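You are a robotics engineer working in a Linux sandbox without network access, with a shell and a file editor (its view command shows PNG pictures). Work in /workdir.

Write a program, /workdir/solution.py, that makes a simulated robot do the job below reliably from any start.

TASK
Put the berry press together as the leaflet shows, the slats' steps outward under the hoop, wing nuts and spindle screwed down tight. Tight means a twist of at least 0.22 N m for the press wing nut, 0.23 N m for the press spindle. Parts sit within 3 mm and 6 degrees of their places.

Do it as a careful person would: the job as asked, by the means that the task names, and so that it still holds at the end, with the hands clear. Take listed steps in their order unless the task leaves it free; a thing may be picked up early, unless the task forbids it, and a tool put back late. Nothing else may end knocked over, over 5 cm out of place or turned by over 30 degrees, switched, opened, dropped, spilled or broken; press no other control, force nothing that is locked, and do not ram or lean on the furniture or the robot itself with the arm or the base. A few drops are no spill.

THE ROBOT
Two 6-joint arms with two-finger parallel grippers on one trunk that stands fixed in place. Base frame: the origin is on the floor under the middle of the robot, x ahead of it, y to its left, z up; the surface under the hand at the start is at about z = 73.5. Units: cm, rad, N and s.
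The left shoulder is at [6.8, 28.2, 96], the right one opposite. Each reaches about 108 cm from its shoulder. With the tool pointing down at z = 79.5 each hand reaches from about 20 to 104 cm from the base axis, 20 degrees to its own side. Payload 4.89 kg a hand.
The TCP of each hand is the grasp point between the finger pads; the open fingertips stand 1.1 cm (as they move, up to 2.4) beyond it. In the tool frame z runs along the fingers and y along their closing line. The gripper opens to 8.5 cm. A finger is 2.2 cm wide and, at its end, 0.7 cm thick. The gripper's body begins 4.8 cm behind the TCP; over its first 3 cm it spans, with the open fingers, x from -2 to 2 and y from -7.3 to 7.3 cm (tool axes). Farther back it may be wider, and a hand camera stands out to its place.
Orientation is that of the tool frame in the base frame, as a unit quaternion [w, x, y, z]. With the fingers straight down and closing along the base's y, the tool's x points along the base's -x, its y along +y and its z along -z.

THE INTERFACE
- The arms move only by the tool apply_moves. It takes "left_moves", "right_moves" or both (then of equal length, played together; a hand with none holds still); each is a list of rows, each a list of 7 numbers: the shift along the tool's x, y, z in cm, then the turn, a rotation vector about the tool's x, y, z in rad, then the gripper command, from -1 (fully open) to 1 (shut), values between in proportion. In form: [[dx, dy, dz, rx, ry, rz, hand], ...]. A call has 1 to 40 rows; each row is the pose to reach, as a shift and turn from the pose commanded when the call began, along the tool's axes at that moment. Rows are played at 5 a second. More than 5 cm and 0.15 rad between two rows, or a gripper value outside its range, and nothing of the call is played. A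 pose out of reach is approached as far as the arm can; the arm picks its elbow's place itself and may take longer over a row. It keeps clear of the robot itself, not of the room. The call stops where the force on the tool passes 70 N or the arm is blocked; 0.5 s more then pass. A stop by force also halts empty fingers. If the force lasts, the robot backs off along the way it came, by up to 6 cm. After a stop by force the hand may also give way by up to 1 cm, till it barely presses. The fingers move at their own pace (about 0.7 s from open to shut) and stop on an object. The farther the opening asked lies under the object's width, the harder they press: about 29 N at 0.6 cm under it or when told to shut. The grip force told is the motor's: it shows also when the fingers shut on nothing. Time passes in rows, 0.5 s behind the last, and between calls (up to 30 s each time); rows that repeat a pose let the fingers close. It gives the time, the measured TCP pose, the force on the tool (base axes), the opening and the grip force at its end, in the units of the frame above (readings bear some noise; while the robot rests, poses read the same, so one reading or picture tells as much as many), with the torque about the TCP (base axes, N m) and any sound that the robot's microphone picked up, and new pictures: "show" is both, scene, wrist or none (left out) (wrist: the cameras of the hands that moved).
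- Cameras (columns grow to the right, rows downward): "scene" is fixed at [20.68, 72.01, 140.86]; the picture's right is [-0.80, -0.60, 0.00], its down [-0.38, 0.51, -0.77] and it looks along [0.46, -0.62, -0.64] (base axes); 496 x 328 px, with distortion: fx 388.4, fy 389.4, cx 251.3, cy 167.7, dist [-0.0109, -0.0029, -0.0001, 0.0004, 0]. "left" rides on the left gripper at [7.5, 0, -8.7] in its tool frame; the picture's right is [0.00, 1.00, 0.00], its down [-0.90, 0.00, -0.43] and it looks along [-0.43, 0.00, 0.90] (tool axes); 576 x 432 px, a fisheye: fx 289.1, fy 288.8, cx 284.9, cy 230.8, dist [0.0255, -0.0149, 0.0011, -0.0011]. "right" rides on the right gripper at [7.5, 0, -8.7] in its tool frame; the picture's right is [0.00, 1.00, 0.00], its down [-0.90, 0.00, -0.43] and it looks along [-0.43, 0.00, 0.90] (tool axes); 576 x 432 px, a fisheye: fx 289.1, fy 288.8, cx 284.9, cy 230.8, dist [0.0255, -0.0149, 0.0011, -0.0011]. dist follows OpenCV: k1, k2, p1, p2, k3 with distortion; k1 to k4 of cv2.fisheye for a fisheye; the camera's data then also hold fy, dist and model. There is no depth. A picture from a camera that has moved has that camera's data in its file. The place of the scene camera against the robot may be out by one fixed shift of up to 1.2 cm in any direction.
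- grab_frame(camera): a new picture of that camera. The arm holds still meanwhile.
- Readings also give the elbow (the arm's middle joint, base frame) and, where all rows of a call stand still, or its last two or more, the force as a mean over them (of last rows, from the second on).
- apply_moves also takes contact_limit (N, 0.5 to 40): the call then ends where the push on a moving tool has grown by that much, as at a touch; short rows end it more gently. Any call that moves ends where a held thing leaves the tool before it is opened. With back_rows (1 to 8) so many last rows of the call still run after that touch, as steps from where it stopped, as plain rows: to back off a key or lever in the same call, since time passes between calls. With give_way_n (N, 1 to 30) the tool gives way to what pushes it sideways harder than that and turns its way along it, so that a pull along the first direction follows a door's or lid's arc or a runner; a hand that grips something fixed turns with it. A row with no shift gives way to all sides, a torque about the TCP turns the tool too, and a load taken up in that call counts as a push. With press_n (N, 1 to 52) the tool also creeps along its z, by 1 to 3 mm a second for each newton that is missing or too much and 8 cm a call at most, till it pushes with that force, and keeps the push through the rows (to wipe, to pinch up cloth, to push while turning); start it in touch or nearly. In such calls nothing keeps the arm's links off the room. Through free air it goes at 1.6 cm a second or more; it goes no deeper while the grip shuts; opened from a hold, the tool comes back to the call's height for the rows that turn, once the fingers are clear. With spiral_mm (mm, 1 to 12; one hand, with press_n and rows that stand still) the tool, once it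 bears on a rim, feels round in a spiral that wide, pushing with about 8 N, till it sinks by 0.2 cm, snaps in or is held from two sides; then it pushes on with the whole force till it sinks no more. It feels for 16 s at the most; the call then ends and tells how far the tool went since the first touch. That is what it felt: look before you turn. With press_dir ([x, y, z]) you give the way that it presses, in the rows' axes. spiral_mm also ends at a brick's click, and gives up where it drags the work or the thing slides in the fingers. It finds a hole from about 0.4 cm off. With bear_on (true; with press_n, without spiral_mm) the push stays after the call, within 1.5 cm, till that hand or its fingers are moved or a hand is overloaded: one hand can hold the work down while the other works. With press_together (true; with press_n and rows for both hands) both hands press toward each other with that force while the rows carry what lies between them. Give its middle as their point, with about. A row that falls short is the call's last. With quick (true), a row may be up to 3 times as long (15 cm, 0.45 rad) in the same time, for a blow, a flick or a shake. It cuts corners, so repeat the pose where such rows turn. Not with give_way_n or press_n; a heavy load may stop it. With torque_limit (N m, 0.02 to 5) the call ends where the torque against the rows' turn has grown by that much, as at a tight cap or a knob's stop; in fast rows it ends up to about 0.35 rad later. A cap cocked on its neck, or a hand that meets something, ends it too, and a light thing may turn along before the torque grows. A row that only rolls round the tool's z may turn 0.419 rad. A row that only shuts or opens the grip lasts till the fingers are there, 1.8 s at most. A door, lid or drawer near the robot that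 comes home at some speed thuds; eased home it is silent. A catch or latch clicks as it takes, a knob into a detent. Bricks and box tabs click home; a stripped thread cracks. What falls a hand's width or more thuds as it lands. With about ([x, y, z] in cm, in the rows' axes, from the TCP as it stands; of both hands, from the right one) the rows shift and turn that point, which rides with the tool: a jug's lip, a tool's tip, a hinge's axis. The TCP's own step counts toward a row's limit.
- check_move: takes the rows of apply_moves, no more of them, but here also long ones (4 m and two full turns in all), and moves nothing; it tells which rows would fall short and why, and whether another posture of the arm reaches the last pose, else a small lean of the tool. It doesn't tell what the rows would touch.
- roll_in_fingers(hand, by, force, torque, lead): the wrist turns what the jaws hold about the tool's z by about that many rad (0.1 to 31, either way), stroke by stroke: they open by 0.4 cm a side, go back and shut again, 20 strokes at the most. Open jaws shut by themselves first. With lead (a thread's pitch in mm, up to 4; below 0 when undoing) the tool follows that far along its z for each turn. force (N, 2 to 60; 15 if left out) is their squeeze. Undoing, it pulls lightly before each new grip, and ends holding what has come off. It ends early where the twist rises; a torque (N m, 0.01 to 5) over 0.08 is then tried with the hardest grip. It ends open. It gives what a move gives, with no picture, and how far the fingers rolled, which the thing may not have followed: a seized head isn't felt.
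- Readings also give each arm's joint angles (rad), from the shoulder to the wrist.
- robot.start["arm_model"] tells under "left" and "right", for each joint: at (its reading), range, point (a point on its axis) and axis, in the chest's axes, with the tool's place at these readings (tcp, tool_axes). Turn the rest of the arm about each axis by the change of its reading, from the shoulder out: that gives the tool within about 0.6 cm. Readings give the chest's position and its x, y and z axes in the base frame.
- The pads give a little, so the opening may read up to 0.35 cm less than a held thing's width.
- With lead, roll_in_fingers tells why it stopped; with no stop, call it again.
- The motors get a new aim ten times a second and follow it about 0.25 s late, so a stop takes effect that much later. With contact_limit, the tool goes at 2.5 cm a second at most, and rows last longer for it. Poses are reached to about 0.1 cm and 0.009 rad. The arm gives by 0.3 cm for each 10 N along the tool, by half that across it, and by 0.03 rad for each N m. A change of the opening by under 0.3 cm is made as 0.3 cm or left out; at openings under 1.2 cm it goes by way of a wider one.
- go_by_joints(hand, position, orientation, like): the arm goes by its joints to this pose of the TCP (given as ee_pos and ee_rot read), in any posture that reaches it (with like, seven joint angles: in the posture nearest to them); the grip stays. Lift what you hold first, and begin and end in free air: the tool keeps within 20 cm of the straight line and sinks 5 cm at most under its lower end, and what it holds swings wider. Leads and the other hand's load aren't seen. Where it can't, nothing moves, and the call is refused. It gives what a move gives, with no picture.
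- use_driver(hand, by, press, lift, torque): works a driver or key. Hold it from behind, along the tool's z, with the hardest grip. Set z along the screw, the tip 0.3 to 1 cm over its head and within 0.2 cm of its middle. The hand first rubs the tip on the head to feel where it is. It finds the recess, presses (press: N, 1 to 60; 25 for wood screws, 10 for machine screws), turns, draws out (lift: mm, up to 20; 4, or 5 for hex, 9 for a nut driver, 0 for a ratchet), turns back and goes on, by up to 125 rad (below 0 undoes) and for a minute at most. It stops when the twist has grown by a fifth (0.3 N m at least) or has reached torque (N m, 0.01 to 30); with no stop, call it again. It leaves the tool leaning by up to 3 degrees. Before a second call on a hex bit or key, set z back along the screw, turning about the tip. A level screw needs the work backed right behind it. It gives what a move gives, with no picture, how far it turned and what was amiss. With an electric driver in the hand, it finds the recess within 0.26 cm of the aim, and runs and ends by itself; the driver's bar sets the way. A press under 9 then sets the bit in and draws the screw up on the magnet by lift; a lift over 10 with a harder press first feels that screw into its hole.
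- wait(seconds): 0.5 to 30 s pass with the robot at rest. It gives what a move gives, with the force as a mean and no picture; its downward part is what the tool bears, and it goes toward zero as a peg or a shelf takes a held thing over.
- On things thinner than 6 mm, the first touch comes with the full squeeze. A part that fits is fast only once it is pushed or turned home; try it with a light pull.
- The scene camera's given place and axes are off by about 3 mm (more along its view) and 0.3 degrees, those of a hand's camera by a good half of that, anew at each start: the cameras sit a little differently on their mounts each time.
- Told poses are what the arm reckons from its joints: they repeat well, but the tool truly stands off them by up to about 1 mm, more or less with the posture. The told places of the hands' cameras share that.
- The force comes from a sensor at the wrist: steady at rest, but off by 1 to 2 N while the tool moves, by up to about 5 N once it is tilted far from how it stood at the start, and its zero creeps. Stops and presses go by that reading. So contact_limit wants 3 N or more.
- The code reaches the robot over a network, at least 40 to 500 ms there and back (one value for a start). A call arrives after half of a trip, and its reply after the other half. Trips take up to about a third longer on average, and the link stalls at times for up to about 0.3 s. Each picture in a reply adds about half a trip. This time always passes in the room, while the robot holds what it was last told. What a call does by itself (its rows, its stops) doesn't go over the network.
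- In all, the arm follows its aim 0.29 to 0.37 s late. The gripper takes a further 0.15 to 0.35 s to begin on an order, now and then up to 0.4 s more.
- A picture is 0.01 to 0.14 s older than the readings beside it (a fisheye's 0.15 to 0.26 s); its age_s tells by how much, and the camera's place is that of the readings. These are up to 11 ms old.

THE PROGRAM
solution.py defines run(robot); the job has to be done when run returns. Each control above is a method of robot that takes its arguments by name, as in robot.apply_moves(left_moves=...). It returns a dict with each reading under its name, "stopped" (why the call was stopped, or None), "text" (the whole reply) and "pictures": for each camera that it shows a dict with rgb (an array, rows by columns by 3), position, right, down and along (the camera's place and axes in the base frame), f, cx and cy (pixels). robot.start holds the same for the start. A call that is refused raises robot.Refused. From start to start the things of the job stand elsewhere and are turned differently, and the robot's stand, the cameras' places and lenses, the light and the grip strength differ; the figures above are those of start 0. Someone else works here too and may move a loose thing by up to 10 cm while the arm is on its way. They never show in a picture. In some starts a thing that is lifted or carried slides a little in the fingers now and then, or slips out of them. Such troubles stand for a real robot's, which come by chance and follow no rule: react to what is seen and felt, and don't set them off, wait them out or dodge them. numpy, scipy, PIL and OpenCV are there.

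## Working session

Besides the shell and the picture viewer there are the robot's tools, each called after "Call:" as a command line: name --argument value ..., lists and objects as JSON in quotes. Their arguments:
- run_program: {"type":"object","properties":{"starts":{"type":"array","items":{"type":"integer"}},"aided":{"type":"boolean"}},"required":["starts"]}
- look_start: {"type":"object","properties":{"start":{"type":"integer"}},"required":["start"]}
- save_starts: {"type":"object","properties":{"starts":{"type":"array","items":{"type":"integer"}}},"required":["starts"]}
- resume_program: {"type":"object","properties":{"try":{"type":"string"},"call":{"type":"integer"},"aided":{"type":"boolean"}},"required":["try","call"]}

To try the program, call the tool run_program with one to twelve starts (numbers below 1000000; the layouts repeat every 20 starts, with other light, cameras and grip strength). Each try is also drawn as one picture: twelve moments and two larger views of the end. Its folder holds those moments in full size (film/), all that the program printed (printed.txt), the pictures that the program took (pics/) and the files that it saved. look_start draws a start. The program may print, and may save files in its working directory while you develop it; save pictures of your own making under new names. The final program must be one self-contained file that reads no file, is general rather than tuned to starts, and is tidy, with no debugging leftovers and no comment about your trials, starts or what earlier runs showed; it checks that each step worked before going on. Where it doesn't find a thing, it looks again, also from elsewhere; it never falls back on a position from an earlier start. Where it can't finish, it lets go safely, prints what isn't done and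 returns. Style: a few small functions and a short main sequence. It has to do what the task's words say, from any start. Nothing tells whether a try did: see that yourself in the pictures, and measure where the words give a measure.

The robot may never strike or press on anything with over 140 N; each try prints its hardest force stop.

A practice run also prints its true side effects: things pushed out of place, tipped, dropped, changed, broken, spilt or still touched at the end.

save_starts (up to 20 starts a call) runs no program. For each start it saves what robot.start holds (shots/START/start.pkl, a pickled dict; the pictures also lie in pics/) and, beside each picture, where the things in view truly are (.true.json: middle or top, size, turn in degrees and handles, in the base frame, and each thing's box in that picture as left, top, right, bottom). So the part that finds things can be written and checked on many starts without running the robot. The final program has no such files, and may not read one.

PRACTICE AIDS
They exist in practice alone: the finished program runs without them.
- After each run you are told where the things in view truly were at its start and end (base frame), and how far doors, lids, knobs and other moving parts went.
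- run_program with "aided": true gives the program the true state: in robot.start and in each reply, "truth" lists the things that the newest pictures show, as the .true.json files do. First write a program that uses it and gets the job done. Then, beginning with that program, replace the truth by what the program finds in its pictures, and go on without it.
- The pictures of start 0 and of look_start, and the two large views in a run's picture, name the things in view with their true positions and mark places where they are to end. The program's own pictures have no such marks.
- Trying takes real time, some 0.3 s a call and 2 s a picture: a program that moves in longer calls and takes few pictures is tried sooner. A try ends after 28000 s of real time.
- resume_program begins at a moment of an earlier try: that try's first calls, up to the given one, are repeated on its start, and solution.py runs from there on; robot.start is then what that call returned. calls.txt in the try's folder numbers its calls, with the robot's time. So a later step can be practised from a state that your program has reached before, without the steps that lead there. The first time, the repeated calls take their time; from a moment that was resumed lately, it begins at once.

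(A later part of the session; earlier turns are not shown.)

```bash
cd /workdir; sleep 2; sed -n 330,625p solution.py
```

```text
    def __init__(self, picture, tool, opening, mount):
        self.rgb = cv2.GaussianBlur(picture["rgb"].astype(np.float32), (0, 0), 0.6)
        self.focal = np.array([picture["f"], picture["fy"]])
        self.centre = np.array([picture["cx"], picture["cy"]])
        self.dist = np.r_[1, picture["dist"]][::-1]
        self.told = pose(picture["position"])
        axes = np.array([picture["right"], picture["down"], picture["along"]]).T
        self.told[:3, :3] = Rotation.from_matrix(axes).as_matrix()
        self.tool, self.hand, self.mount = tool, hand_shape(opening), mount
        self.earlier, self.gain, self.glare = None, 1.0, max(1, np.median(self.rgb.max(-1)) / 135)

    def since(self, earlier):
        """This view, set against an earlier one from the same place."""
        view = copy.copy(self)
        view.earlier, view.gain = earlier, np.median((self.rgb + 1) / (earlier.rgb + 1), (0, 1))
        return view

    @property
    def camera(self):
        return self.told @ pose(self.mount[:3], self.mount[3:])

    def pixels(self, points):
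        local = put(inv(self.camera), points)
        angle = np.arctan2(norm(local[..., :2]), local[..., 2])
        radius = angle * np.polyval(self.dist, np.minimum(angle, 1.4) ** 2)
        return unit(local[..., :2]) * radius[..., None] * self.focal + self.centre

    def colours(self, pixels):
        pixels = np.ascontiguousarray(pixels, np.float32)
        flat = cv2.remap(self.rgb, pixels.reshape(len(pixels), -1, 2), None, cv2.INTER_LINEAR)
        return flat.reshape(*pixels.shape[:-1], 3)

    def novelty(self, points):
        """From 0 to 1, how surely each point looks different than in the earlier view; without one, 1."""
        if self.earlier is None:
            return np.ones(points.shape[:-1], np.float32)
        now, then = (view.colours(view.pixels(points)) for view in (self, self.earlier))
        return np.clip(norm(now - self.gain * then) / (1.5 * GRAIN) - 1, 0, 1)

    def paints(self, points):
        """From 0 to 1, how surely each point is new and red, new and yellow, and new and black."""
        red, green, blue = rgb = np.moveaxis(self.colours(self.pixels(points)), -1, 0)
        return self.novelty(points) * np.clip([6 * (red - green - 1.6 * (green - blue)) / (red + 15),
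                                               6 * (green - blue) / (green + 15) + np.maximum(red - 200, 0) / 40,
                                               (95 - rgb.max(0) / self.glare) / 45], 0, 1)

    def shows(self, points, blockers=()):
        pixels = self.pixels(points)
        seen = np.all((pixels > 4) & (pixels < np.array(self.rgb.shape[1::-1]) - 5), 1)
        seen &= norm((pixels - self.centre) / self.focal) < 1.04
        for shape, frame in [(self.hand, self.tool), *blockers]:
            seen[seen] = ~shape.hides(frame, self.camera[:3, 3], points[seen])
        return seen

    def match(self, shape, frame, reach, blockers=()):
        """For each visible edge sample: its place, its normal in the picture, and the distance
        (pixels) and the weight of the likeliest edge along that normal."""
        points, directions = shape.edges(frame, self.camera[:3, 3])
        seen = self.shows(points, blockers)
        points, directions = points[seen], directions[seen]
        if not len(points):
            return points, np.zeros((0, 2)), np.zeros(0), np.zeros(0)
        pixels = self.pixels(points)
        along = unit(self.pixels(points + 0.01 * directions) - pixels)
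        normals = along[:, ::-1] * [1, -1]
        steps = np.arange(-reach - 1.5, reach + 1.6, 0.5)
        line = pixels[:, None] + steps[:, None] * normals[:, None]
        profile = sum(self.colours(line + k * along[:, None]) for k in (-1.2, 0, 1.2)) / 3
        slope = norm(profile[:, 3:] - profile[:, :-3]) / 1.5
        steps = (steps[3:] + steps[:-3])[1:-1] / 2
        before, here, after = slope[:, :-2], slope[:, 1:-1], slope[:, 2:]
        peaks = np.where((here >= before) & (here > after), here, 0)
        best = np.arange(len(points)), np.argmax(peaks * np.exp(-(steps / reach) ** 2), 1)
        bend = np.minimum(before[best] - 2 * here[best] + after[best], -1e-6)
        shift = np.clip(0.25 * (before[best] - after[best]) / bend, -0.25, 0.25)
        trust = peaks[best] ** 2 / (peaks[best] ** 2 + GRAIN ** 2)
        return points, normals, steps[best[1]] + shift, trust * norm(directions) / norm(directions).mean()


def edge_equations(view, shape, frame, pivot, reach, blockers=()):
    """How the edges' misses change as the body moves about the pivot, and as the camera moves."""
    points, normals, misses, weights = view.match(shape, frame, reach, blockers)
    pixels, columns = view.pixels(points), []
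    rates = np.stack([np.sum((view.pixels(points + 0.01 * axis) - pixels) * normals, 1) / 0.01
                      for axis in (X, Y, Z)], 1)
    for axes, sign in ((pivot, 1), (view.camera, -1)):
        columns += [sign * rates @ axes[:3, :3], sign * np.cross(points - axes[:3, 3], rates) @ axes[:3, :3]]
    return np.hstack(columns), misses, weights


def stacked(equations):
    return [np.concatenate(column) for column in zip(*equations)]


def robust_step(equations, state, slack, reach):
    """A least-squares step that ignores stray edges; also gives the share of edges that agree."""
    rows, misses, weights = stacked(equations)
    rows, step, stiffness = rows[:, :len(state)], np.zeros(len(state)), np.diag(4 / np.square(slack))
    for scale in (reach, reach / 2, reach / 3, reach / 4):
        weighted = rows.T * weights / (1 + ((misses - rows @ step) / scale) ** 2) ** 2
        step = np.linalg.solve(weighted @ rows + stiffness, weighted @ misses - stiffness @ state)
    agreeing = weights * np.exp(-((misses - rows @ step) / 1.2) ** 2)
    return state + step, agreeing.sum() / (len(agreeing) + 5)


def fit(shape, guess, views, slack, blockers=(), pivot=None, retries=0):
    """Moves a model from the guess onto its edges in the views; gives the pose and a score.
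    slack tells how far it may be shifted along, and turned about, each axis of the pivot.
    Retries start anew from poses round the best one so far."""
    if pivot is None:
        pivot = pose(put(guess, shape.heart))

    def placed(state):
        return pivot @ pose(state[:3], state[3:]) @ inv(pivot) @ guess

    def settle(state):
        for reach in (6, 4, 3, 2, 2):
            equations = [edge_equations(view, shape, placed(state), pivot @ pose(state[:3]), reach, blockers)
                         for view in views]
            state, score = robust_step(equations, state, slack, reach)
        return state, score

    state, score = settle(np.zeros(6))
    hops = [hop for hop, room in zip(np.diag([0.45] * 3 + [0.14] * 3), slack) if room > hop.sum() / 2]
    for _ in range(retries if hops else 0):
        other, better = max((settle(state + sign * hop) for hop in hops for sign in (1, -1)), key=lambda s: s[1])
        if better < score + 0.02:
            break
        state, score = other, better
    return placed(state), score


PAD = ring(0.47, 16) + np.sign(ring(1, 16)) * [0.65, 1.4] + [0, tip_reach(8.5) - 1.87]
PADS = Shape(*[Prism(PAD, 4.25, 4.95, turn @ UPRIGHT, 0.1) for turn in around(2)])


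def fit_mount(views, guess):
    """Finds how the camera sits on the hand, from views of the base and of the open finger pads. The base
    alone does not tell the camera's height, so that is searched for. Gives the base's pose and a score."""
    def apply(state):
        views[0].mount[:] = state[6:]
        return guess @ pose(state[:3], state[3:6])

    def pads_share(state):
        apply(state)
        rows, misses, weights = stacked(edge_equations(view, PADS, view.tool, view.tool, 2) for view in views)
        return np.average(weights * np.exp(-misses ** 2), weights=rows[:, 2] ** 2)

    state, upward = np.zeros(12), np.r_[Z, 0 * Z, views[0].told[2, :3], 0 * Z]
    for reach in (10, 8, 6, 4, 3, 2, 2):
        if reach == 3:
            state = max((state + rise * upward for rise in np.arange(-1.6, 1.6, 0.08)), key=pads_share)
        frame = apply(state)
        equations = [edge_equations(view, BASE.shape, frame, frame, reach) for view in views]
        for view in views if reach <= 3 else ():
            rows, misses, weights = edge_equations(view, PADS, view.tool, view.tool, reach)
            equations.append((rows * np.repeat([0, 1], 6), misses, weights / 4))
        state, score = robust_step(equations, state, [2, 2, 2, 1e-4, 1e-4, 0.3] + [0.5] * 3 + [0.005] * 3, reach)
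    return apply(state), min(score, pads_share(state) + 0.2)


CELL = 0.2
LEVEL, ASLANT = [1, 1, 0.03, 0.005, 0.005, 0.3], [1, 1, 0.6, 0.15, 0.15, 0.3]


def top_map(view, corner, size, z):
    """The view laid out on a level plane: paints, edge directions (as doubled angles), visibility."""
    x, y = np.mgrid[:size[0], :size[1]] * CELL
    points = np.stack([x + corner[0], y + corner[1], np.full(size, z)], -1)
    rgb = view.colours(view.pixels(points))
    coarse = points[::4, ::4]
    seen = view.shows(coarse.reshape(-1, 3)).reshape(coarse.shape[:2]).astype(np.float32)
    dx, dy = np.gradient(rgb, axis=(0, 1))
    lines = np.stack([(dy * dy - dx * dx).sum(-1), -2 * (dx * dy).sum(-1)], -1)
    lines = cv2.GaussianBlur(lines / (norm(lines)[..., None] + 14 ** 2), (0, 0), 0.7)
    return view.paints(points), lines.astype(np.float32), cv2.resize(seen, size[::-1])


def gathered(image, points, weights):
    """At each cell, the weighted mean of the image over a pattern of points round that cell."""
    cells = np.round(points[:, :2] / CELL).astype(int)
    half = np.abs(cells).max(0)
    kernel = np.zeros(2 * half + 1, np.float32)
    np.add.at(kernel, tuple((cells + half).T), weights)
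    return cv2.filter2D(image, -1, kernel, borderType=cv2.BORDER_CONSTANT)


def is_apart(part, frame, others):
    """Whether the part could lie there without being inside one of the other bodies."""
    return (gap_to(others, put(frame, [part.shape.heart])) > 0.3
            and gap_to(others, put(frame, part.shape.points[::9])) > -0.6)


def likeness(part, rest, views, corner, size):
    """At each cell, how well the resting part's outline from above and its colours show, and at what turn."""
    points, directions = part.shape.edges(rest, np.array([0.01, 0.02, 500]))
    spots = put(rest, [spot for spot, _ in part.spots])
    heights = np.r_[points[:, 2], spots[:, 2]]
    layers = np.round((heights - heights.max()) / 0.9)
    lines, paints = {}, {}
    for layer in set(layers):
        maps = [top_map(view, corner, size, corner[2] + heights[layers == layer].mean()) for view in views]
        cover = np.maximum(sum(seen for *_, seen in maps), 1)
        lines[layer] = sum(found * (seen / cover)[..., None] for _, found, seen in maps)
        paints[layer] = sum(found * seen / cover for found, _, seen in maps)
    best, best_yaw = np.zeros(size, np.float32), np.zeros(size)
    turns = part.turns if lean_of(rest) < 0.1 else 1
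    for yaw in np.arange(0, 2 * PI / turns, min(0.26, 1.0 / norm(points[:, :2]).max())):
        turn, outline, paint = pose(turn=Z * yaw), 0, 0
        doubled = (put(turn, directions) @ [1, 1j, 0]) ** 2 / norm(directions) / norm(directions).sum()
        for layer in set(layers[:len(points)]):
            chosen = layers[:len(points)] == layer
            for k, weights in enumerate((doubled.real, doubled.imag)):
                outline += gathered(lines[layer][..., k], put(turn, points[chosen]), weights[chosen])
        for spot, layer, (_, colour) in zip(put(turn, spots), layers[len(points):], part.spots):
            paint += np.roll(paints[layer][colour], -np.round(spot[:2] / CELL).astype(int), (0, 1))
        score = outline * (paint / len(spots)) ** 2
        best_yaw[score > best] = yaw
        best = np.maximum(best, score)
    return best, best_yaw


def likely_poses(part, rest, area, others):
    """Where in the area the resting part shows best."""
    views, middle, extent = area
    corner, size = middle - [*extent, 0], tuple(int(2 * e / CELL) for e in extent)
    best, best_yaw = likeness(part, rest, views, corner, size)
    peaks = np.argwhere((best == cv2.dilate(best, np.ones((5, 5)))) & (best > 0.03))
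    frames = [pose(corner + [*(peak * CELL), 0], Z * best_yaw[tuple(peak)]) @ rest
              for peak in peaks[np.argsort(-best[tuple(peaks.T)])[:150]]]
    return [frame for frame in frames if is_apart(part, frame, others)]


def colour_share(part, frame, views, blockers=()):
    """The share of the part's visible spots that have their colour, and are new."""
    spots, shares = put(frame, [spot for spot, _ in part.spots]), []
    for view in views:
        found = zip(part.spots, view.paints(spots).T, view.shows(spots, blockers))
        shares += [paint[colour] for (_, colour), paint, seen in found if seen]
    return np.mean(shares) if shares else 0.0


def weakest_share(part, frame, views, blockers):
    """The share of the part's edges that show, in the direction where that is least."""
    shown, whole = np.zeros((2, 2)), 2 * np.eye(2)
    for view in views:
        rows, misses, weights = edge_equations(view, part.shape, frame, np.eye(4), 2, blockers)
        normals = unit(rows[:, :2])
        shown += normals.T * weights * np.exp(-(misses / 1.2) ** 2) @ normals
        whole += normals.T @ normals
    return np.linalg.eigvals(np.linalg.solve(whole, shown)).real.min()


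def ranked(fits):
    return sorted(fits, key=lambda entry: -entry[1])


def likeliest(fits):
    return ranked(fits)[0]


def locate(part, guess, views, blockers=(), retries=0):
    """The part's pose near a guess, and a score from its edges and colours. What stands on its foot is
    taken to stand level unless it clearly leans. A slat is tried each way round."""
    stands = lean_of(guess) < 0.03 and part not in (HOOP, BEAM, SPINDLE)
    slack = LEVEL if stands else ASLANT
    frame, score = fit(part.shape, guess, views, slack, blockers, retries=retries)
    if stands and retries:
        leaning, better = fit(part.shape, frame, views, ASLANT, blockers, retries=retries)
        if better > score + 0.12 and lean_of(leaning) > 0.08:
            frame, score, slack = leaning, better, ASLANT
    if part is SLAT:
        turns = around(8 if retries and lean_of(frame) > 1 else 2)
        fits = ranked(fit(part.shape, end @ turn, views, slack, blockers)
                      for end in part.either_end(frame) for turn in turns)
        frame, score = likeliest(fits + [fit(part.shape, first, views, slack, blockers, retries=1)
                                         for first, _ in fits[:4] if retries])
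    score = min(score, weakest_share(part, frame, views, blockers) + 0.15)
    return frame, score * colour_share(part, frame, views, blockers)


def detect(part, rests, area, count=1, others=()):
    """Places clear of the other bodies where the part shows in one of these resting poses, as (pose, score),
    the best first. The area is given by its views, its middle and its half sides."""
    views, kept, heart = area[0], [], part.shape.heart
    guesses = [guess for rest in rests for guess in likely_poses(part, rest, area, others)[:1 + 4 * count]]
    for frame, score in ranked(locate(part, guess, views, others) for guess in guesses):
        if score > 0.2 and len(kept) <= count and all(norm(put(frame, heart) - put(k, heart)) > 2.2 for k, _ in kept):
            frame, score = locate(part, frame, views, others, retries=3)
            kept.append((frame, score * is_apart(part, frame, others)))
    return ranked(kept)


# ---------------------------------------------------------------- the arms

OPEN = 8.5
```

```bash
cd /workdir; cp solution.py /tmp/solution_063.py; rm -rf /tmp/src_063; cp -r src /tmp/src_063; df -h /workdir | tail -1
```

```text
/dev/vda        252G  9.3G   72G  12% /
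```

Call:
run_program --starts '[97,98,99,100,101,102,103,104,105,106,107,108]' --aided false

```text
start 97: the program ran to its end; ended at 1467 s after 626 calls; force stops 0; side effects: none; picture: runs/063_start97/film.png
truly, at the start (base frame, cm): berry press base middle [61.4, -3.5, 82.5], turned -90.0 degrees; basket slat middle [62.5, 36.0, 78.6], turned 180.0 degrees; basket slat middle [62.5, 29.2, 78.6], turned 180.0 degrees; basket slat middle [62.5, 22.4, 78.6], turned 180.0 degrees; basket slat middle [62.5, 15.6, 78.6], turned 180.0 degrees; basket slat middle [70.0, 36.0, 78.6], turned 180.0 degrees; basket slat middle [70.0, 29.2, 78.6], turned 180.0 degrees; basket slat middle [70.0, 22.4, 78.6], turned 180.0 degrees; basket slat middle [70.0, 15.6, 78.6], turned 180.0 degrees; basket hoop middle [50.5, 28.2, 75.9], turned 27.0 degrees; pressing plunger middle [68.0, -26.0, 77.5], turned -90.0 degrees; press pillar middle [69.5, -35.5, 79.4], turned -90.0 degrees; press pillar middle [69.5, -42.5, 79.4], turned -90.0 degrees; press beam middle [46.5, -32.5, 76.6], turned -90.0 degrees; press wing nut middle [51.8, -19.6, 75.4], turned 172.0 degrees; press wing nut middle [53.3, -24.4, 75.4], turned -108.0 degrees
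truly, at the end (base frame, cm): berry press base middle [61.4, -3.5, 82.5], turned -90.0 degrees; basket slat middle [62.6, 1.1, 81.2], turned 89.0 degrees; basket slat middle [59.2, -6.8, 81.2], turned -135.0 degrees; basket slat middle [57.9, -3.5, 81.2], turned 180.0 degrees; basket slat middle [62.5, -8.2, 81.2], turned -90.0 degrees; basket slat middle [65.8, -6.8, 81.2], turned -46.0 degrees; basket slat middle [65.8, -0.2, 81.2], turned 45.0 degrees; basket slat middle [59.2, -0.3, 81.2], turned 136.0 degrees; basket hoop middle [62.5, -3.5, 84.6], turned 90.0 degrees; pressing plunger middle [62.5, -3.5, 81.5], turned -88.0 degrees; press pillar middle [62.5, -12.3, 82.0], turned -88.0 degrees; press pillar middle [62.6, 5.3, 82.0], turned -8.0 degrees; press beam middle [62.5, -3.5, 88.4], turned -91.0 degrees; press wing nut middle [62.5, -12.3, 90.0], turned -23.0 degrees; press wing nut middle [62.6, 5.3, 90.0], turned 121.0 degrees; press spindle middle [62.5, -3.5, 89.2], turned 82.0 degrees
The wing nut is tight at 0.35 N m.
The wing nut is tight at 0.38 N m.
The spindle is tight at 0.35 N m.
The press is put together.

start 98: the program ran to its end; ended at 1594 s after 644 calls; force stops 0; side effects: none; picture: runs/063_start98/film.png
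truly, at the start (base frame, cm): berry press base middle [72.0, 6.4, 82.5], turned -90.0 degrees; basket slat middle [73.2, 45.9, 78.6], turned 180.0 degrees; basket slat middle [73.2, 39.1, 78.6], turned 180.0 degrees; basket slat middle [73.2, 32.3, 78.6], turned 180.0 degrees; basket slat middle [73.2, 25.5, 78.6], turned 180.0 degrees; basket slat middle [80.7, 45.9, 78.6], turned 180.0 degrees; basket slat middle [80.7, 39.1, 78.6], turned 180.0 degrees; basket slat middle [80.7, 32.3, 78.6], turned 180.0 degrees; basket slat middle [80.7, 25.5, 78.6], turned 180.0 degrees; basket hoop middle [61.6, 37.9, 75.9], turned -119.0 degrees; pressing plunger middle [77.5, -11.9, 77.5], turned -77.0 degrees; press pillar middle [80.1, -25.6, 79.4], turned -90.0 degrees; press pillar middle [80.1, -32.6, 79.4], turned -90.0 degrees; press beam middle [57.1, -22.6, 76.6], turned -90.0 degrees; press wing nut middle [64.4, -10.9, 75.4], turned 34.0 degrees; press wing nut middle [74.6, -27.3, 75.4], turned 57.0 degrees
truly, at the end (base frame, cm): berry press base middle [72.0, 6.4, 82.5], turned -90.0 degrees; basket slat middle [73.1, 11.1, 81.2], turned 91.0 degrees; basket slat middle [77.8, 6.4, 81.2], turned -1.0 degrees; basket slat middle [69.9, 3.1, 81.2], turned -134.0 degrees; basket slat middle [68.5, 6.5, 81.2], turned 180.0 degrees; basket slat middle [73.1, 1.8, 81.2], turned -91.0 degrees; basket slat middle [76.4, 3.1, 81.2], turned -46.0 degrees; basket slat middle [76.4, 9.7, 81.2], turned 45.0 degrees; basket slat middle [69.9, 9.7, 81.2], turned 134.0 degrees; basket hoop middle [73.1, 6.4, 84.6], turned -91.0 degrees; pressing plunger middle [73.1, 6.4, 81.5], turned -52.0 degrees; press pillar middle [73.1, -2.4, 82.0], turned -91.0 degrees;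 press pillar middle [73.1, 15.3, 82.0], turned -22.0 degrees; press beam middle [73.1, 6.5, 88.4], turned -90.0 degrees; press wing nut middle [73.1, 15.2, 90.0], turned 130.0 degrees; press wing nut middle [73.1, -2.4, 90.0], turned 163.0 degrees
Trouble: the wing nut is not where it was
The wing nut is tight at 0.41 N m.
The wing nut is tight at 0.35 N m.
The spindle is tight at 0.35 N m.
The press is put together.

start 99: the program ran to its end; ended at 1776 s after 699 calls; force stops 0; side effects: none; picture: runs/063_start99/film.png
truly, at the start (base frame, cm): berry press base middle [71.2, -9.8, 82.5], turned -92.0 degrees; basket slat middle [73.6, 29.7, 78.6], turned 178.0 degrees; basket slat middle [73.4, 22.9, 78.6], turned 178.0 degrees; basket slat middle [73.2, 16.1, 78.6], turned 178.0 degrees; basket slat middle [72.9, 9.3, 78.6], turned 178.0 degrees; basket slat middle [81.1, 29.4, 78.6], turned 178.0 degrees; basket slat middle [80.9, 22.6, 78.6], turned 178.0 degrees; basket slat middle [80.7, 15.9, 78.6], turned 178.0 degrees; basket slat middle [80.4, 9.1, 78.6], turned 178.0 degrees; basket hoop middle [61.0, 12.3, 75.6], turned 111.0 degrees; pressing plunger middle [53.4, -16.7, 77.5], turned -145.0 degrees; press pillar middle [78.2, -42.0, 79.4], turned -92.0 degrees; press pillar middle [78.0, -49.0, 79.4], turned -92.0 degrees; press beam middle [56.6, -42.1, 76.6], turned -84.0 degrees; press wing nut middle [74.4, -27.0, 75.4], turned 86.0 degrees; press wing nut middle [69.0, -36.8, 75.4], turned -130.0 degrees
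truly, at the end (base frame, cm): berry press base middle [71.1, -9.7, 82.5], turned -92.0 degrees; basket slat middle [76.9, -9.9, 81.2], turned -2.0 degrees; basket slat middle [68.9, -13.0, 81.2], turned -136.0 degrees; basket slat middle [75.4, -13.1, 81.2], turned -47.0 degrees; basket slat middle [72.1, -14.5, 81.2], turned -92.0 degrees; basket slat middle [72.3, -5.2, 81.3], turned 89.0 degrees; basket slat middle [75.6, -6.6, 81.2], turned 44.0 degrees; basket slat middle [69.1, -6.4, 81.2], turned 133.0 degrees; basket slat middle [67.6, -9.6, 81.2], turned 178.0 degrees; basket hoop middle [72.2, -9.9, 84.6], turned 89.0 degrees; pressing plunger middle [72.2, -9.7, 81.5], turned -139.0 degrees; press pillar middle [71.9, -18.5, 82.0], turned -32.0 degrees; press pillar middle [72.6, -1.0, 82.0], turned -35.0 degrees; press beam middle [72.3, -9.7, 88.4], turned 88.0 degrees; press wing nut middle [71.9, -18.6, 90.0], turned 150.0 degrees; press wing nut middle [72.5, -1.0, 90.0], turned -16.0 degrees
Trouble: the plunger slipped out of the fingers
Trouble: the beam does not sit in its place
The wing nut is tight at 0.38 N m.
The wing nut is tight at 0.37 N m.
The spindle is tight at 0.38 N m.
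The press is put together.

start 100: the program ran to its end; ended at 1619 s after 623 calls; force stops 0; side effects: none; picture: runs/063_start100/film.png
truly, at the start (base frame, cm): berry press base middle [66.4, 6.5, 82.5], turned -90.0 degrees; basket slat middle [67.5, 46.0, 78.6], turned 180.0 degrees; basket slat middle [67.5, 39.2, 78.6], turned 180.0 degrees; basket slat middle [67.5, 32.4, 78.6], turned 180.0 degrees; basket slat middle [67.5, 25.6, 78.6], turned 180.0 degrees; basket slat middle [75.0, 46.0, 78.6], turned 180.0 degrees; basket slat middle [75.0, 39.2, 78.6], turned 180.0 degrees; basket slat middle [75.0, 32.4, 78.6], turned 180.0 degrees; basket slat middle [75.0, 25.6, 78.6], turned 180.0 degrees; basket hoop middle [56.7, 39.2, 75.5], turned 78.0 degrees; pressing plunger middle [73.0, -16.0, 77.5], turned -90.0 degrees; press pillar middle [74.5, -25.5, 79.4], turned -90.0 degrees; press pillar middle [74.5, -32.5, 79.4], turned -90.0 degrees; press beam middle [51.5, -22.5, 76.6], turned -90.0 degrees; press wing nut middle [60.9, -26.4, 75.4], turned 33.0 degrees; press wing nut middle [57.4, -20.7, 75.4], turned -151.0 degrees
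truly, at the end (base frame, cm): berry press base middle [66.4, 6.5, 82.5], turned -90.0 degrees; basket slat middle [67.5, 11.1, 81.2], turned 89.0 degrees; basket slat middle [72.1, 6.4, 81.2], turned 0.0 degrees; basket slat middle [64.2, 3.2, 81.2], turned -135.0 degrees; basket slat middle [62.9, 6.5, 81.2], turned -180.0 degrees; basket slat middle [67.5, 1.8, 81.2], turned -91.0 degrees; basket slat middle [70.7, 3.2, 81.2], turned -46.0 degrees; basket slat middle [70.7, 9.8, 81.2], turned 45.0 degrees; basket slat middle [64.2, 9.8, 81.2], turned 135.0 degrees; basket hoop middle [67.5, 6.5, 84.6], turned 90.0 degrees; pressing plunger middle [67.5, 6.5, 81.5], turned -61.0 degrees; press pillar middle [67.4, -2.4, 82.0], turned -34.0 degrees; press pillar middle [67.5, 15.3, 82.0], turned -25.0 degrees; press beam middle [67.4, 6.5, 88.4], turned -90.0 degrees; press wing nut middle [67.5, -2.3, 90.0], turned 164.0 degrees; press wing nut middle [67.5, 15.3, 90.0], turned -1.0 degrees
The wing nut is tight at 0.35 N m.
The wing nut is tight at 0.38 N m.
The spindle is tight at 0.38 N m.
The press is put together.

start 101: the program ran to its end; ended at 1652 s after 651 calls; force stops 0; side effects: none; picture: runs/063_start101/film.png
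truly, at the start (base frame, cm): berry press base middle [66.4, 6.5, 82.5], turned -90.0 degrees; basket slat middle [67.5, 46.0, 78.6], turned 180.0 degrees; basket slat middle [67.5, 39.2, 78.6], turned 180.0 degrees; basket slat middle [67.5, 32.4, 78.6], turned 180.0 degrees; basket slat middle [67.5, 25.6, 78.6], turned 180.0 degrees; basket slat middle [75.0, 46.0, 78.6], turned 180.0 degrees; basket slat middle [75.0, 39.2, 78.6], turned 180.0 degrees; basket slat middle [75.0, 32.4, 78.6], turned 180.0 degrees; basket slat middle [75.0, 25.6, 78.6], turned 180.0 degrees; basket hoop middle [58.6, 35.7, 75.6], turned -14.0 degrees; pressing plunger middle [75.5, -11.5, 77.5], turned -16.0 degrees; press pillar middle [74.5, -25.5, 79.4], turned -90.0 degrees; press pillar middle [74.5, -32.5, 79.4], turned -90.0 degrees; press beam middle [49.1, -19.9, 76.5], turned 72.0 degrees; press wing nut middle [66.4, -12.8, 75.4], turned 32.0 degrees; press wing nut middle [56.8, -17.5, 75.4], turned 95.0 degrees
truly, at the end (base frame, cm): berry press base middle [66.4, 6.5, 82.5], turned -90.0 degrees; basket slat middle [67.5, 11.2, 81.2], turned 90.0 degrees; basket slat middle [72.2, 6.5, 81.2], turned 0.0 degrees; basket slat middle [64.2, 3.2, 81.2], turned -134.0 degrees; basket slat middle [62.9, 6.5, 81.2], turned 179.0 degrees; basket slat middle [67.5, 1.9, 81.2], turned -91.0 degrees; basket slat middle [70.8, 3.3, 81.2], turned -45.0 degrees; basket slat middle [70.8, 9.9, 81.2], turned 45.0 degrees; basket slat middle [64.2, 9.8, 81.2], turned 135.0 degrees; basket hoop middle [67.5, 6.6, 84.6], turned -90.0 degrees; pressing plunger middle [67.4, 6.5, 81.5], turned 3.0 degrees; press pillar middle [67.5, -2.4, 82.0], turned -97.0 degrees; press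 pillar middle [67.6, 15.3, 82.0], turned -28.0 degrees; press beam middle [67.5, 6.6, 88.4], turned 90.0 degrees; press wing nut middle [67.5, -2.3, 90.0], turned 166.0 degrees; press wing nut middle [67.5, 15.3, 90.0], turned -50.0 degrees
Trouble: the slat is not where it was
Trouble: the slat is not where it was
The wing nut is tight at 0.36 N m.
The wing nut is tight at 0.35 N m.
The spindle is tight at 0.38 N m.
The press is put together.

start 102: the program ran to its end; ended at 1488 s after 602 calls; force stops 0; side effects: none; picture: runs/063_start102/film.png
truly, at the start (base frame, cm): berry press base middle [61.9, 5.7, 82.5], turned -91.0 degrees; basket slat middle [63.4, 45.2, 78.6], turned 179.0 degrees; basket slat middle [63.4, 38.4, 78.6], turned 179.0 degrees; basket slat middle [63.3, 31.6, 78.6], turned 179.0 degrees; basket slat middle [63.2, 24.8, 78.6], turned 179.0 degrees; basket slat middle [70.9, 45.1, 78.6], turned 179.0 degrees; basket slat middle [70.9, 38.3, 78.6], turned 179.0 degrees; basket slat middle [70.8, 31.5, 78.6], turned 179.0 degrees; basket slat middle [70.7, 24.7, 78.6], turned 179.0 degrees; basket hoop middle [50.8, 34.8, 75.9], turned -1.0 degrees; pressing plunger middle [69.7, -14.7, 77.5], turned -71.0 degrees; press pillar middle [69.7, -26.4, 79.4], turned -91.0 degrees; press pillar middle [69.6, -33.4, 79.4], turned -91.0 degrees; press beam middle [47.0, -30.5, 76.4], turned -92.0 degrees; press wing nut middle [51.7, -22.8, 75.4], turned -84.0 degrees; press wing nut middle [53.6, -11.3, 75.4], turned -108.0 degrees
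truly, at the end (base frame, cm): berry press base middle [61.9, 5.6, 82.5], turned -91.0 degrees; basket slat middle [63.1, 10.3, 81.2], turned 88.0 degrees; basket slat middle [67.7, 5.6, 81.2], turned 0.0 degrees; basket slat middle [59.7, 2.4, 81.2], turned -136.0 degrees; basket slat middle [58.4, 5.7, 81.2], turned 179.0 degrees; basket slat middle [63.0, 1.0, 81.2], turned -91.0 degrees; basket slat middle [66.2, 2.3, 81.2], turned -46.0 degrees; basket slat middle [66.4, 8.9, 81.2], turned 46.0 degrees; basket slat middle [59.8, 9.0, 81.2], turned 134.0 degrees; basket hoop middle [63.0, 5.7, 84.6], turned -91.0 degrees; pressing plunger middle [63.0, 5.6, 81.5], turned -39.0 degrees; press pillar middle [62.8, -3.1, 82.0], turned -44.0 degrees; press pillar middle [63.2, 14.4, 82.0], turned -53.0 degrees; press beam middle [63.1, 5.6, 88.4], turned -91.0 degrees; press wing nut middle [63.2, 14.4, 90.0], turned 133.0 degrees; press wing nut middle [62.9, -3.2, 90.0], turned -16.0 degrees
The wing nut is tight at 0.35 N m.
The wing nut is tight at 0.38 N m.
The spindle is tight at 0.36 N m.
The press is put together.

start 103: the program ran to its end; ended at 1809 s after 663 calls; force stops 0; side effects: none; picture: runs/063_start103/film.png
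truly, at the start (base frame, cm): berry press base middle [71.4, 6.5, 82.5], turned -90.0 degrees; basket slat middle [72.5, 46.0, 78.6], turned 180.0 degrees; basket slat middle [72.5, 39.2, 78.6], turned 180.0 degrees; basket slat middle [72.5, 32.4, 78.6], turned 180.0 degrees; basket slat middle [72.5, 25.6, 78.6], turned 180.0 degrees; basket slat middle [80.0, 46.0, 78.6], turned 180.0 degrees; basket slat middle [80.0, 39.2, 78.6], turned 180.0 degrees; basket slat middle [80.0, 32.4, 78.6], turned 180.0 degrees; basket slat middle [80.0, 25.6, 78.6], turned 180.0 degrees; basket hoop middle [61.0, 40.1, 75.7], turned 97.0 degrees; pressing plunger middle [78.0, -16.0, 77.5], turned -90.0 degrees; press pillar middle [79.5, -25.5, 79.4], turned -90.0 degrees; press pillar middle [79.5, -32.5, 79.4], turned -90.0 degrees; press beam middle [56.4, -31.2, 76.3], turned 80.0 degrees; press wing nut middle [62.1, -10.9, 75.4], turned -139.0 degrees; press wing nut middle [63.8, -20.1, 75.4], turned -143.0 degrees
truly, at the end (base frame, cm): berry press base middle [71.4, 6.5, 82.5], turned -90.0 degrees; basket slat middle [72.5, 11.1, 81.3], turned 91.0 degrees; basket slat middle [77.2, 6.4, 81.2], turned -1.0 degrees; basket slat middle [69.2, 3.2, 81.2], turned -136.0 degrees; basket slat middle [67.9, 6.5, 81.2], turned -180.0 degrees; basket slat middle [72.6, 1.8, 81.2], turned -90.0 degrees; basket slat middle [75.8, 3.1, 81.2], turned -46.0 degrees; basket slat middle [75.8, 9.8, 81.2], turned 45.0 degrees; basket slat middle [69.3, 9.8, 81.2], turned 135.0 degrees; basket hoop middle [72.6, 6.4, 84.6], turned 90.0 degrees; pressing plunger middle [72.4, 6.4, 81.5], turned -56.0 degrees; press pillar middle [72.5, -2.3, 82.0], turned -84.0 degrees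; press pillar middle [72.6, 15.2, 82.0], turned -22.0 degrees; press beam middle [72.6, 6.5, 88.4], turned 90.0 degrees; press wing nut middle [72.5, -2.3, 90.0], turned -17.0 degrees; press wing nut middle [72.6, 15.3, 90.0], turned -54.0 degrees
The wing nut is tight at 0.42 N m.
The wing nut is tight at 0.40 N m.
The spindle is tight at 0.36 N m.
The press is put together.

start 104: the program ran to its end; ended at 2084 s after 778 calls; force stops 0; side effects: none; picture: runs/063_start104/film.png
truly, at the start (base frame, cm): berry press base middle [61.4, -8.5, 82.5], turned -90.0 degrees; basket slat middle [62.5, 31.0, 78.6], turned 180.0 degrees; basket slat middle [62.5, 24.2, 78.6], turned 180.0 degrees; basket slat middle [62.5, 17.4, 78.6], turned 180.0 degrees; basket slat middle [62.5, 10.6, 78.6], turned 180.0 degrees; basket slat middle [70.0, 31.0, 78.6], turned 180.0 degrees; basket slat middle [70.0, 24.2, 78.6], turned 180.0 degrees; basket slat middle [70.0, 17.4, 78.6], turned 180.0 degrees; basket slat middle [70.0, 10.6, 78.6], turned 180.0 degrees; basket hoop middle [50.0, 20.5, 75.9], turned 0.0 degrees; pressing plunger middle [68.0, -31.0, 77.5], turned -90.0 degrees; press pillar middle [69.5, -40.5, 79.4], turned -90.0 degrees; press pillar middle [69.5, -47.5, 79.4], turned -90.0 degrees; press beam middle [44.0, -32.6, 76.5], turned 100.0 degrees; press wing nut middle [51.6, -42.8, 75.4], turned -103.0 degrees; press wing nut middle [51.9, -30.4, 75.4], turned -8.0 degrees
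truly, at the end (base frame, cm): berry press base middle [61.4, -8.5, 82.5], turned -90.0 degrees; basket slat middle [62.5, -3.8, 81.2], turned 89.0 degrees; basket slat middle [67.1, -8.5, 81.2], turned 0.0 degrees; basket slat middle [59.2, -11.8, 81.2], turned -134.0 degrees; basket slat middle [57.9, -8.4, 81.2], turned 180.0 degrees; basket slat middle [62.5, -13.1, 81.2], turned -90.0 degrees; basket slat middle [65.7, -11.8, 81.2], turned -45.0 degrees; basket slat middle [65.7, -5.2, 81.2], turned 45.0 degrees; basket slat middle [59.2, -5.2, 81.2], turned 135.0 degrees; basket hoop middle [62.4, -8.4, 84.6], turned -90.0 degrees; pressing plunger middle [62.4, -8.5, 81.5], turned -58.0 degrees; press pillar middle [62.5, -17.3, 82.0], turned -6.0 degrees; press pillar middle [62.4, 0.3, 82.0], turned -66.0 degrees; press beam middle [62.5, -8.4, 88.4], turned 90.0 degrees; press wing nut middle [62.5, 0.3, 90.0], turned 169.0 degrees; press wing nut middle [62.4, -17.3, 90.0], turned 153.0 degrees
Trouble: the slat does not go into its place
Trouble: the plunger is not where it was
The wing nut is tight at 0.36 N m.
The wing nut is tight at 0.35 N m.
The spindle is tight at 0.38 N m.
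The press is put together.

start 105: the program ran to its end; ended at 1625 s after 601 calls; force stops 0; side effects: none; picture: runs/063_start105/film.png
truly, at the start (base frame, cm): berry press base middle [71.3, 5.3, 82.5], turned -90.0 degrees; basket slat middle [72.6, 44.8, 78.6], turned 180.0 degrees; basket slat middle [72.6, 38.0, 78.6], turned 180.0 degrees; basket slat middle [72.5, 31.2, 78.6], turned 180.0 degrees; basket slat middle [72.5, 24.4, 78.6], turned 180.0 degrees; basket slat middle [80.1, 44.8, 78.6], turned 180.0 degrees; basket slat middle [80.1, 38.0, 78.6], turned 180.0 degrees; basket slat middle [80.0, 31.2, 78.6], turned 180.0 degrees; basket slat middle [80.0, 24.4, 78.6], turned 180.0 degrees; basket hoop middle [62.5, 39.6, 75.5], turned 170.0 degrees; pressing plunger middle [78.3, -13.9, 77.5], turned -84.0 degrees; press pillar middle [79.3, -26.7, 79.4], turned -90.0 degrees; press pillar middle [79.3, -33.7, 79.4], turned -90.0 degrees; press beam middle [54.3, -24.6, 76.6], turned 109.0 degrees; press wing nut middle [74.1, -22.7, 75.4], turned 138.0 degrees; press wing nut middle [67.4, -11.1, 75.4], turned -59.0 degrees
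truly, at the end (base frame, cm): berry press base middle [71.4, 5.4, 82.5], turned -90.0 degrees; basket slat middle [72.5, 10.0, 81.2], turned 90.0 degrees; basket slat middle [77.2, 5.3, 81.2], turned 0.0 degrees; basket slat middle [69.2, 2.1, 81.2], turned -135.0 degrees; basket slat middle [67.9, 5.3, 81.2], turned 180.0 degrees; basket slat middle [72.5, 0.7, 81.2], turned -90.0 degrees; basket slat middle [75.7, 2.0, 81.2], turned -46.0 degrees; basket slat middle [75.8, 8.6, 81.2], turned 45.0 degrees; basket slat middle [69.3, 8.7, 81.2], turned 135.0 degrees; basket hoop middle [72.5, 5.3, 84.6], turned 90.0 degrees; pressing plunger middle [72.6, 5.3, 81.5], turned -52.0 degrees; press pillar middle [72.4, -3.4, 82.0], turned -25.0 degrees; press pillar middle [72.6, 14.2, 82.0], turned -38.0 degrees; press beam middle [72.5, 5.4, 88.4], turned 90.0 degrees; press wing nut middle [72.5, 14.1, 90.0], turned -6.0 degrees; press wing nut middle [72.5, -3.5, 90.0], turned 118.0 degrees
The wing nut is tight at 0.36 N m.
The wing nut is tight at 0.37 N m.
The spindle is tight at 0.37 N m.
The press is put together.

start 106: the program ran to its end; ended at 1423 s after 405 calls; force stops 0; side effects: none; picture: runs/063_start106/film.png
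truly, at the start (base frame, cm): berry press base middle [56.9, 8.8, 82.5], turned -91.0 degrees; basket slat middle [58.7, 48.3, 78.6], turned 179.0 degrees; basket slat middle [58.6, 41.5, 78.6], turned 179.0 degrees; basket slat middle [58.5, 34.7, 78.6], turned 179.0 degrees; basket slat middle [58.4, 27.9, 78.6], turned 179.0 degrees; basket slat middle [66.2, 48.2, 78.6], turned 179.0 degrees; basket slat middle [66.1, 41.4, 78.6], turned 179.0 degrees; basket slat middle [66.0, 34.6, 78.6], turned 179.0 degrees; basket slat middle [65.9, 27.8, 78.6], turned 179.0 degrees; basket hoop middle [48.6, 34.3, 75.6], turned -19.0 degrees; pressing plunger middle [61.8, -9.2, 77.5], turned 160.0 degrees; press pillar middle [64.5, -23.3, 79.4], turned -91.0 degrees; press pillar middle [64.4, -30.3, 79.4], turned -91.0 degrees; press beam middle [41.6, -19.9, 76.6], turned -91.0 degrees; press wing nut middle [55.1, -23.5, 75.4], turned -121.0 degrees; press wing nut middle [47.8, -21.2, 75.4], turned 102.0 degrees
truly, at the end (base frame, cm): berry press base middle [56.9, 8.8, 82.5], turned -91.0 degrees; basket slat middle [58.1, 13.5, 81.2], turned 89.0 degrees; basket slat middle [62.7, 8.8, 81.2], turned -1.0 degrees; basket slat middle [55.8, 26.4, 74.9], turned -10.0 degrees; basket slat middle [54.9, 12.2, 81.2], turned 134.0 degrees; basket slat middle [58.0, 4.2, 81.2], turned -91.0 degrees; basket slat middle [61.2, 5.5, 81.2], turned -46.0 degrees; basket slat middle [61.4, 12.1, 81.2], turned 45.0 degrees; basket slat middle [54.7, 5.6, 81.2], turned -137.0 degrees; basket hoop middle [48.6, 34.3, 75.6], turned -19.0 degrees; pressing plunger middle [61.8, -9.2, 77.5], turned 160.0 degrees; press pillar middle [64.5, -23.3, 79.4], turned -91.0 degrees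; press pillar middle [64.4, -30.3, 79.4], turned -91.0 degrees; press beam middle [41.6, -19.9, 76.6], turned -91.0 degrees; press wing nut middle [55.1, -23.5, 75.4], turned -121.0 degrees; press wing nut middle [47.8, -21.2, 75.4], turned 102.0 degrees
Trouble: the slat slipped out of the fingers
Trouble: the slat slipped out of the fingers
Trouble: the slat had to be shifted into the open
Trouble: no hand gets at the slat
Trouble: no hand gets at the slat
Trouble: no hand gets at the slat
Trouble: no hand gets at the slat
Trouble: the fingers missed the slat
Trouble: no hand gets at the slat
Not fitted: slat, hoop, plunger, pillar, pillar, beam, wing nut, wing nut, spindle.

start 107: the program ran to its end; ended at 1489 s after 587 calls; force stops 0; side effects: none; picture: runs/063_start107/film.png
truly, at the start (base frame, cm): berry press base middle [71.4, -3.5, 82.5], turned -90.0 degrees; basket slat middle [72.5, 36.0, 78.6], turned 180.0 degrees; basket slat middle [72.5, 29.2, 78.6], turned 180.0 degrees; basket slat middle [72.5, 22.4, 78.6], turned 180.0 degrees; basket slat middle [72.5, 15.6, 78.6], turned 180.0 degrees; basket slat middle [80.0, 36.0, 78.6], turned 180.0 degrees; basket slat middle [80.0, 29.2, 78.6], turned 180.0 degrees; basket slat middle [80.0, 22.4, 78.6], turned 180.0 degrees; basket slat middle [80.0, 15.6, 78.6], turned 180.0 degrees; basket hoop middle [60.0, 25.5, 75.9], turned 0.0 degrees; pressing plunger middle [80.7, -22.3, 77.5], turned -134.0 degrees; press pillar middle [79.5, -35.5, 79.4], turned -90.0 degrees; press pillar middle [79.5, -42.5, 79.4], turned -90.0 degrees; press beam middle [56.5, -32.5, 76.6], turned -90.0 degrees; press wing nut middle [74.8, -33.7, 75.4], turned -162.0 degrees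; press wing nut middle [70.7, -22.3, 75.4], turned -133.0 degrees
truly, at the end (base frame, cm): berry press base middle [71.5, -3.5, 82.5], turned -90.0 degrees; basket slat middle [72.6, 1.1, 81.2], turned 90.0 degrees; basket slat middle [77.3, -3.5, 81.2], turned 1.0 degrees; basket slat middle [69.4, -6.8, 81.2], turned -135.0 degrees; basket slat middle [68.0, -3.6, 81.2], turned -180.0 degrees; basket slat middle [72.7, -8.2, 81.2], turned -90.0 degrees; basket slat middle [75.9, -6.9, 81.2], turned -45.0 degrees; basket slat middle [75.9, -0.2, 81.2], turned 45.0 degrees; basket slat middle [69.3, -0.3, 81.2], turned 135.0 degrees; basket hoop middle [72.6, -3.6, 84.6], turned 91.0 degrees; pressing plunger middle [72.6, -3.5, 81.5], turned -102.0 degrees; press pillar middle [72.7, -12.3, 82.0], turned -95.0 degrees; press pillar middle [72.7, 5.3, 82.0], turned -26.0 degrees; press beam middle [72.7, -3.6, 88.4], turned 90.0 degrees; press wing nut middle [72.6, 5.3, 90.0], turned -12.0 degrees; press wing nut middle [72.6, -12.3, 90.0], turned -25.0 degrees
The wing nut is tight at 0.38 N m.
The wing nut is tight at 0.35 N m.
The spindle is tight at 0.35 N m.
The press is put together.

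start 108: the program ran to its end; ended at 1568 s after 599 calls; force stops 0; side effects: none; picture: runs/063_start108/film.png
truly, at the start (base frame, cm): berry press base middle [76.4, 1.5, 82.5], turned -90.0 degrees; basket slat middle [77.5, 41.0, 78.6], turned 180.0 degrees; basket slat middle [77.5, 34.2, 78.6], turned 180.0 degrees; basket slat middle [77.5, 27.4, 78.6], turned 180.0 degrees; basket slat middle [77.5, 20.6, 78.6], turned 180.0 degrees; basket slat middle [85.0, 41.0, 78.6], turned 180.0 degrees; basket slat middle [85.0, 34.2, 78.6], turned 180.0 degrees; basket slat middle [85.0, 27.4, 78.6], turned 180.0 degrees; basket slat middle [85.0, 20.6, 78.6], turned 180.0 degrees; basket hoop middle [65.7, 32.8, 75.9], turned 149.0 degrees; pressing plunger middle [83.0, -21.0, 77.5], turned -90.0 degrees; press pillar middle [84.5, -30.5, 79.4], turned -90.0 degrees; press pillar middle [84.5, -37.5, 79.4], turned -90.0 degrees; press beam middle [61.4, -31.2, 76.6], turned -69.0 degrees; press wing nut middle [72.1, -34.5, 75.4], turned -102.0 degrees; press wing nut middle [80.0, -35.1, 75.4], turned 82.0 degrees
truly, at the end (base frame, cm): berry press base middle [76.4, 1.5, 82.5], turned -90.0 degrees; basket slat middle [77.5, 6.2, 81.2], turned 89.0 degrees; basket slat middle [82.1, 1.6, 81.2], turned 2.0 degrees; basket slat middle [74.2, -1.8, 81.2], turned -134.0 degrees; basket slat middle [72.8, 1.6, 81.2], turned 179.0 degrees; basket slat middle [77.5, -3.1, 81.2], turned -92.0 degrees; basket slat middle [80.7, -1.8, 81.2], turned -46.0 degrees; basket slat middle [80.8, 4.8, 81.2], turned 45.0 degrees; basket slat middle [74.2, 4.8, 81.2], turned 134.0 degrees; basket hoop middle [77.5, 1.6, 84.6], turned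 -90.0 degrees; pressing plunger middle [77.5, 1.5, 81.5], turned -59.0 degrees; press pillar middle [77.4, -7.3, 82.0], turned -22.0 degrees; press pillar middle [77.4, 10.4, 82.0], turned -7.0 degrees; press beam middle [77.4, 1.5, 88.4], turned 90.0 degrees; press wing nut middle [77.5, -7.3, 90.0], turned -22.0 degrees; press wing nut middle [77.5, 10.3, 90.0], turned 172.0 degrees
The wing nut is tight at 0.36 N m.
The wing nut is tight at 0.38 N m.
The spindle is tight at 0.35 N m.
The press is put together.
```

```bash
cd /workdir; cat recon.py; cat fin.py; ls runs/063_start106 runs/063_start106/film; ls runs/063_start106/pics | grep png | tail -60 | tr '\n' ' '
```

```text
# state of an unaided (final build) try, from its pictures
exec(open('dev.py').read())
def recon(d,n,xy,yaw):
    st=pickle.load(open(f'shots/{n}/start.pkl','rb')); b=fake_bench(n)
    fs=[f for f in sorted(glob.glob(d+'/pics/*.png'),key=lambda f:int(os.path.basename(f).split('_')[0])) if 'scene' not in f][4:]
    def mk(f,a):
        M=inv(a.tool)@View(st['pictures'][a.side],a.tool,8.5,a.mount).told
        v=View(load(f),np.eye(4),8.5,a.mount); v.tool=v.told@inv(M); return v
    b.base=pose([*xy,74.35],Z*np.radians(yaw))
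    for k,a in enumerate(b.arms):
        assert all(a.side in f for f in fs[4*k:4*k+4])
        views=[mk(f,a) for f in fs[4*k:4*k+4]]
        frame,score=fit_mount(views,locate(BASE,b.base,views,retries=2)[0]); b.base=pose(frame[:3,3],Z*yaw_of(frame)); print(show(frame),score,a.mount)
    b.mat=b.base
    a=[a for a in b.arms if a.side in fs[8]][0]
    areas=[([mk(f,a) for f in fs[8:11]],b.mat[:3,3],(20,20))]+[([mk(f,a) for f in fs[11+3*k:14+3*k]],put(b.mat,[-4.5,s*28,0]),(30,38)) for k,(a,s) in enumerate(zip(b.arms,(1,-1)))]
    b.first_areas=areas; b.survey(areas)
    b.stands=[(STANDS[t.part],t.frame) for t in b.loose if t.part in STANDS]+[(LEAFLET,b.find_leaflet(areas[0][0]))]
    return b
exec(_d[_d.index('def _state'):_d.index('def _restore')])
"""python3 fin.py 046 : last true misses (aided runs)"""
import sys,glob,pickle,numpy as np
np.set_printoptions(precision=2,suppress=True)
for d in sorted(glob.glob(f'/workdir/runs/{sys.argv[1]}_*')):
    V=pickle.load(open(d+'/dbg.pkl','rb'))['views']; last={}
    for v in V:
        for t in v['truth'] or []: last[t['name']]=t
    if len(sys.argv)>2: print(last['berry press base'])
    b=last['berry press base']; key=[k for k in b if 'mid' in k or 'cent' in k or 'pos' in k][0]; tk=[k for k in b if 'turn' in k or 'yaw' in k][0]
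    a=np.radians(b[tk]+90); o=np.array(b[key][:2])+1.09*np.array([np.cos(a),np.sin(a)])
    print(d[-11:],*[f"{n.split()[-1]} {np.array(last[n][key][:2])-o} z{last[n][key][2]}" for n in ('basket hoop','pressing plunger','press beam','press spindle') if n in last])
runs/063_start106:
calls.txt
film
film.png
pics
printed.txt
solution.py

runs/063_start106/film:
00_0s.png
01_61s.png
02_92s.png
03_161s.png
04_238s.png
05_306s.png
06_423s.png
07_530s.png
08_770s.png
09_1117s.png
10_1242s.png
11_1423s.png
307_left.png 309_left.png 311_left.png 314_left.png 316_left.png 318_left.png 321_right.png 323_right.png 326_right.png 331_left.png 333_left.png 335_left.png 337_left.png 339_left.png 341_left.png 344_right.png 347_right.png 349_right.png 352_left.png 355_left.png 357_left.png 359_left.png 361_left.png 363_left.png 366_right.png 368_right.png 370_right.png 374_left.png 376_left.png 378_left.png 380_left.png 382_left.png 384_left.png 387_right.png 389_right.png 392_right.png 395_left.png 397_left.png 399_left.png 402_left.png 404_left.png 406_left.png 409_right.png 411_right.png 414_right.png 418_left.png 420_left.png 422_left.png 424_left.png 426_left.png 428_left.png 435_left.png 437_left.png 439_left.png 441_left.png 443_left.png 445_left.png 450_right.png 452_right.png 455_right.png 
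```

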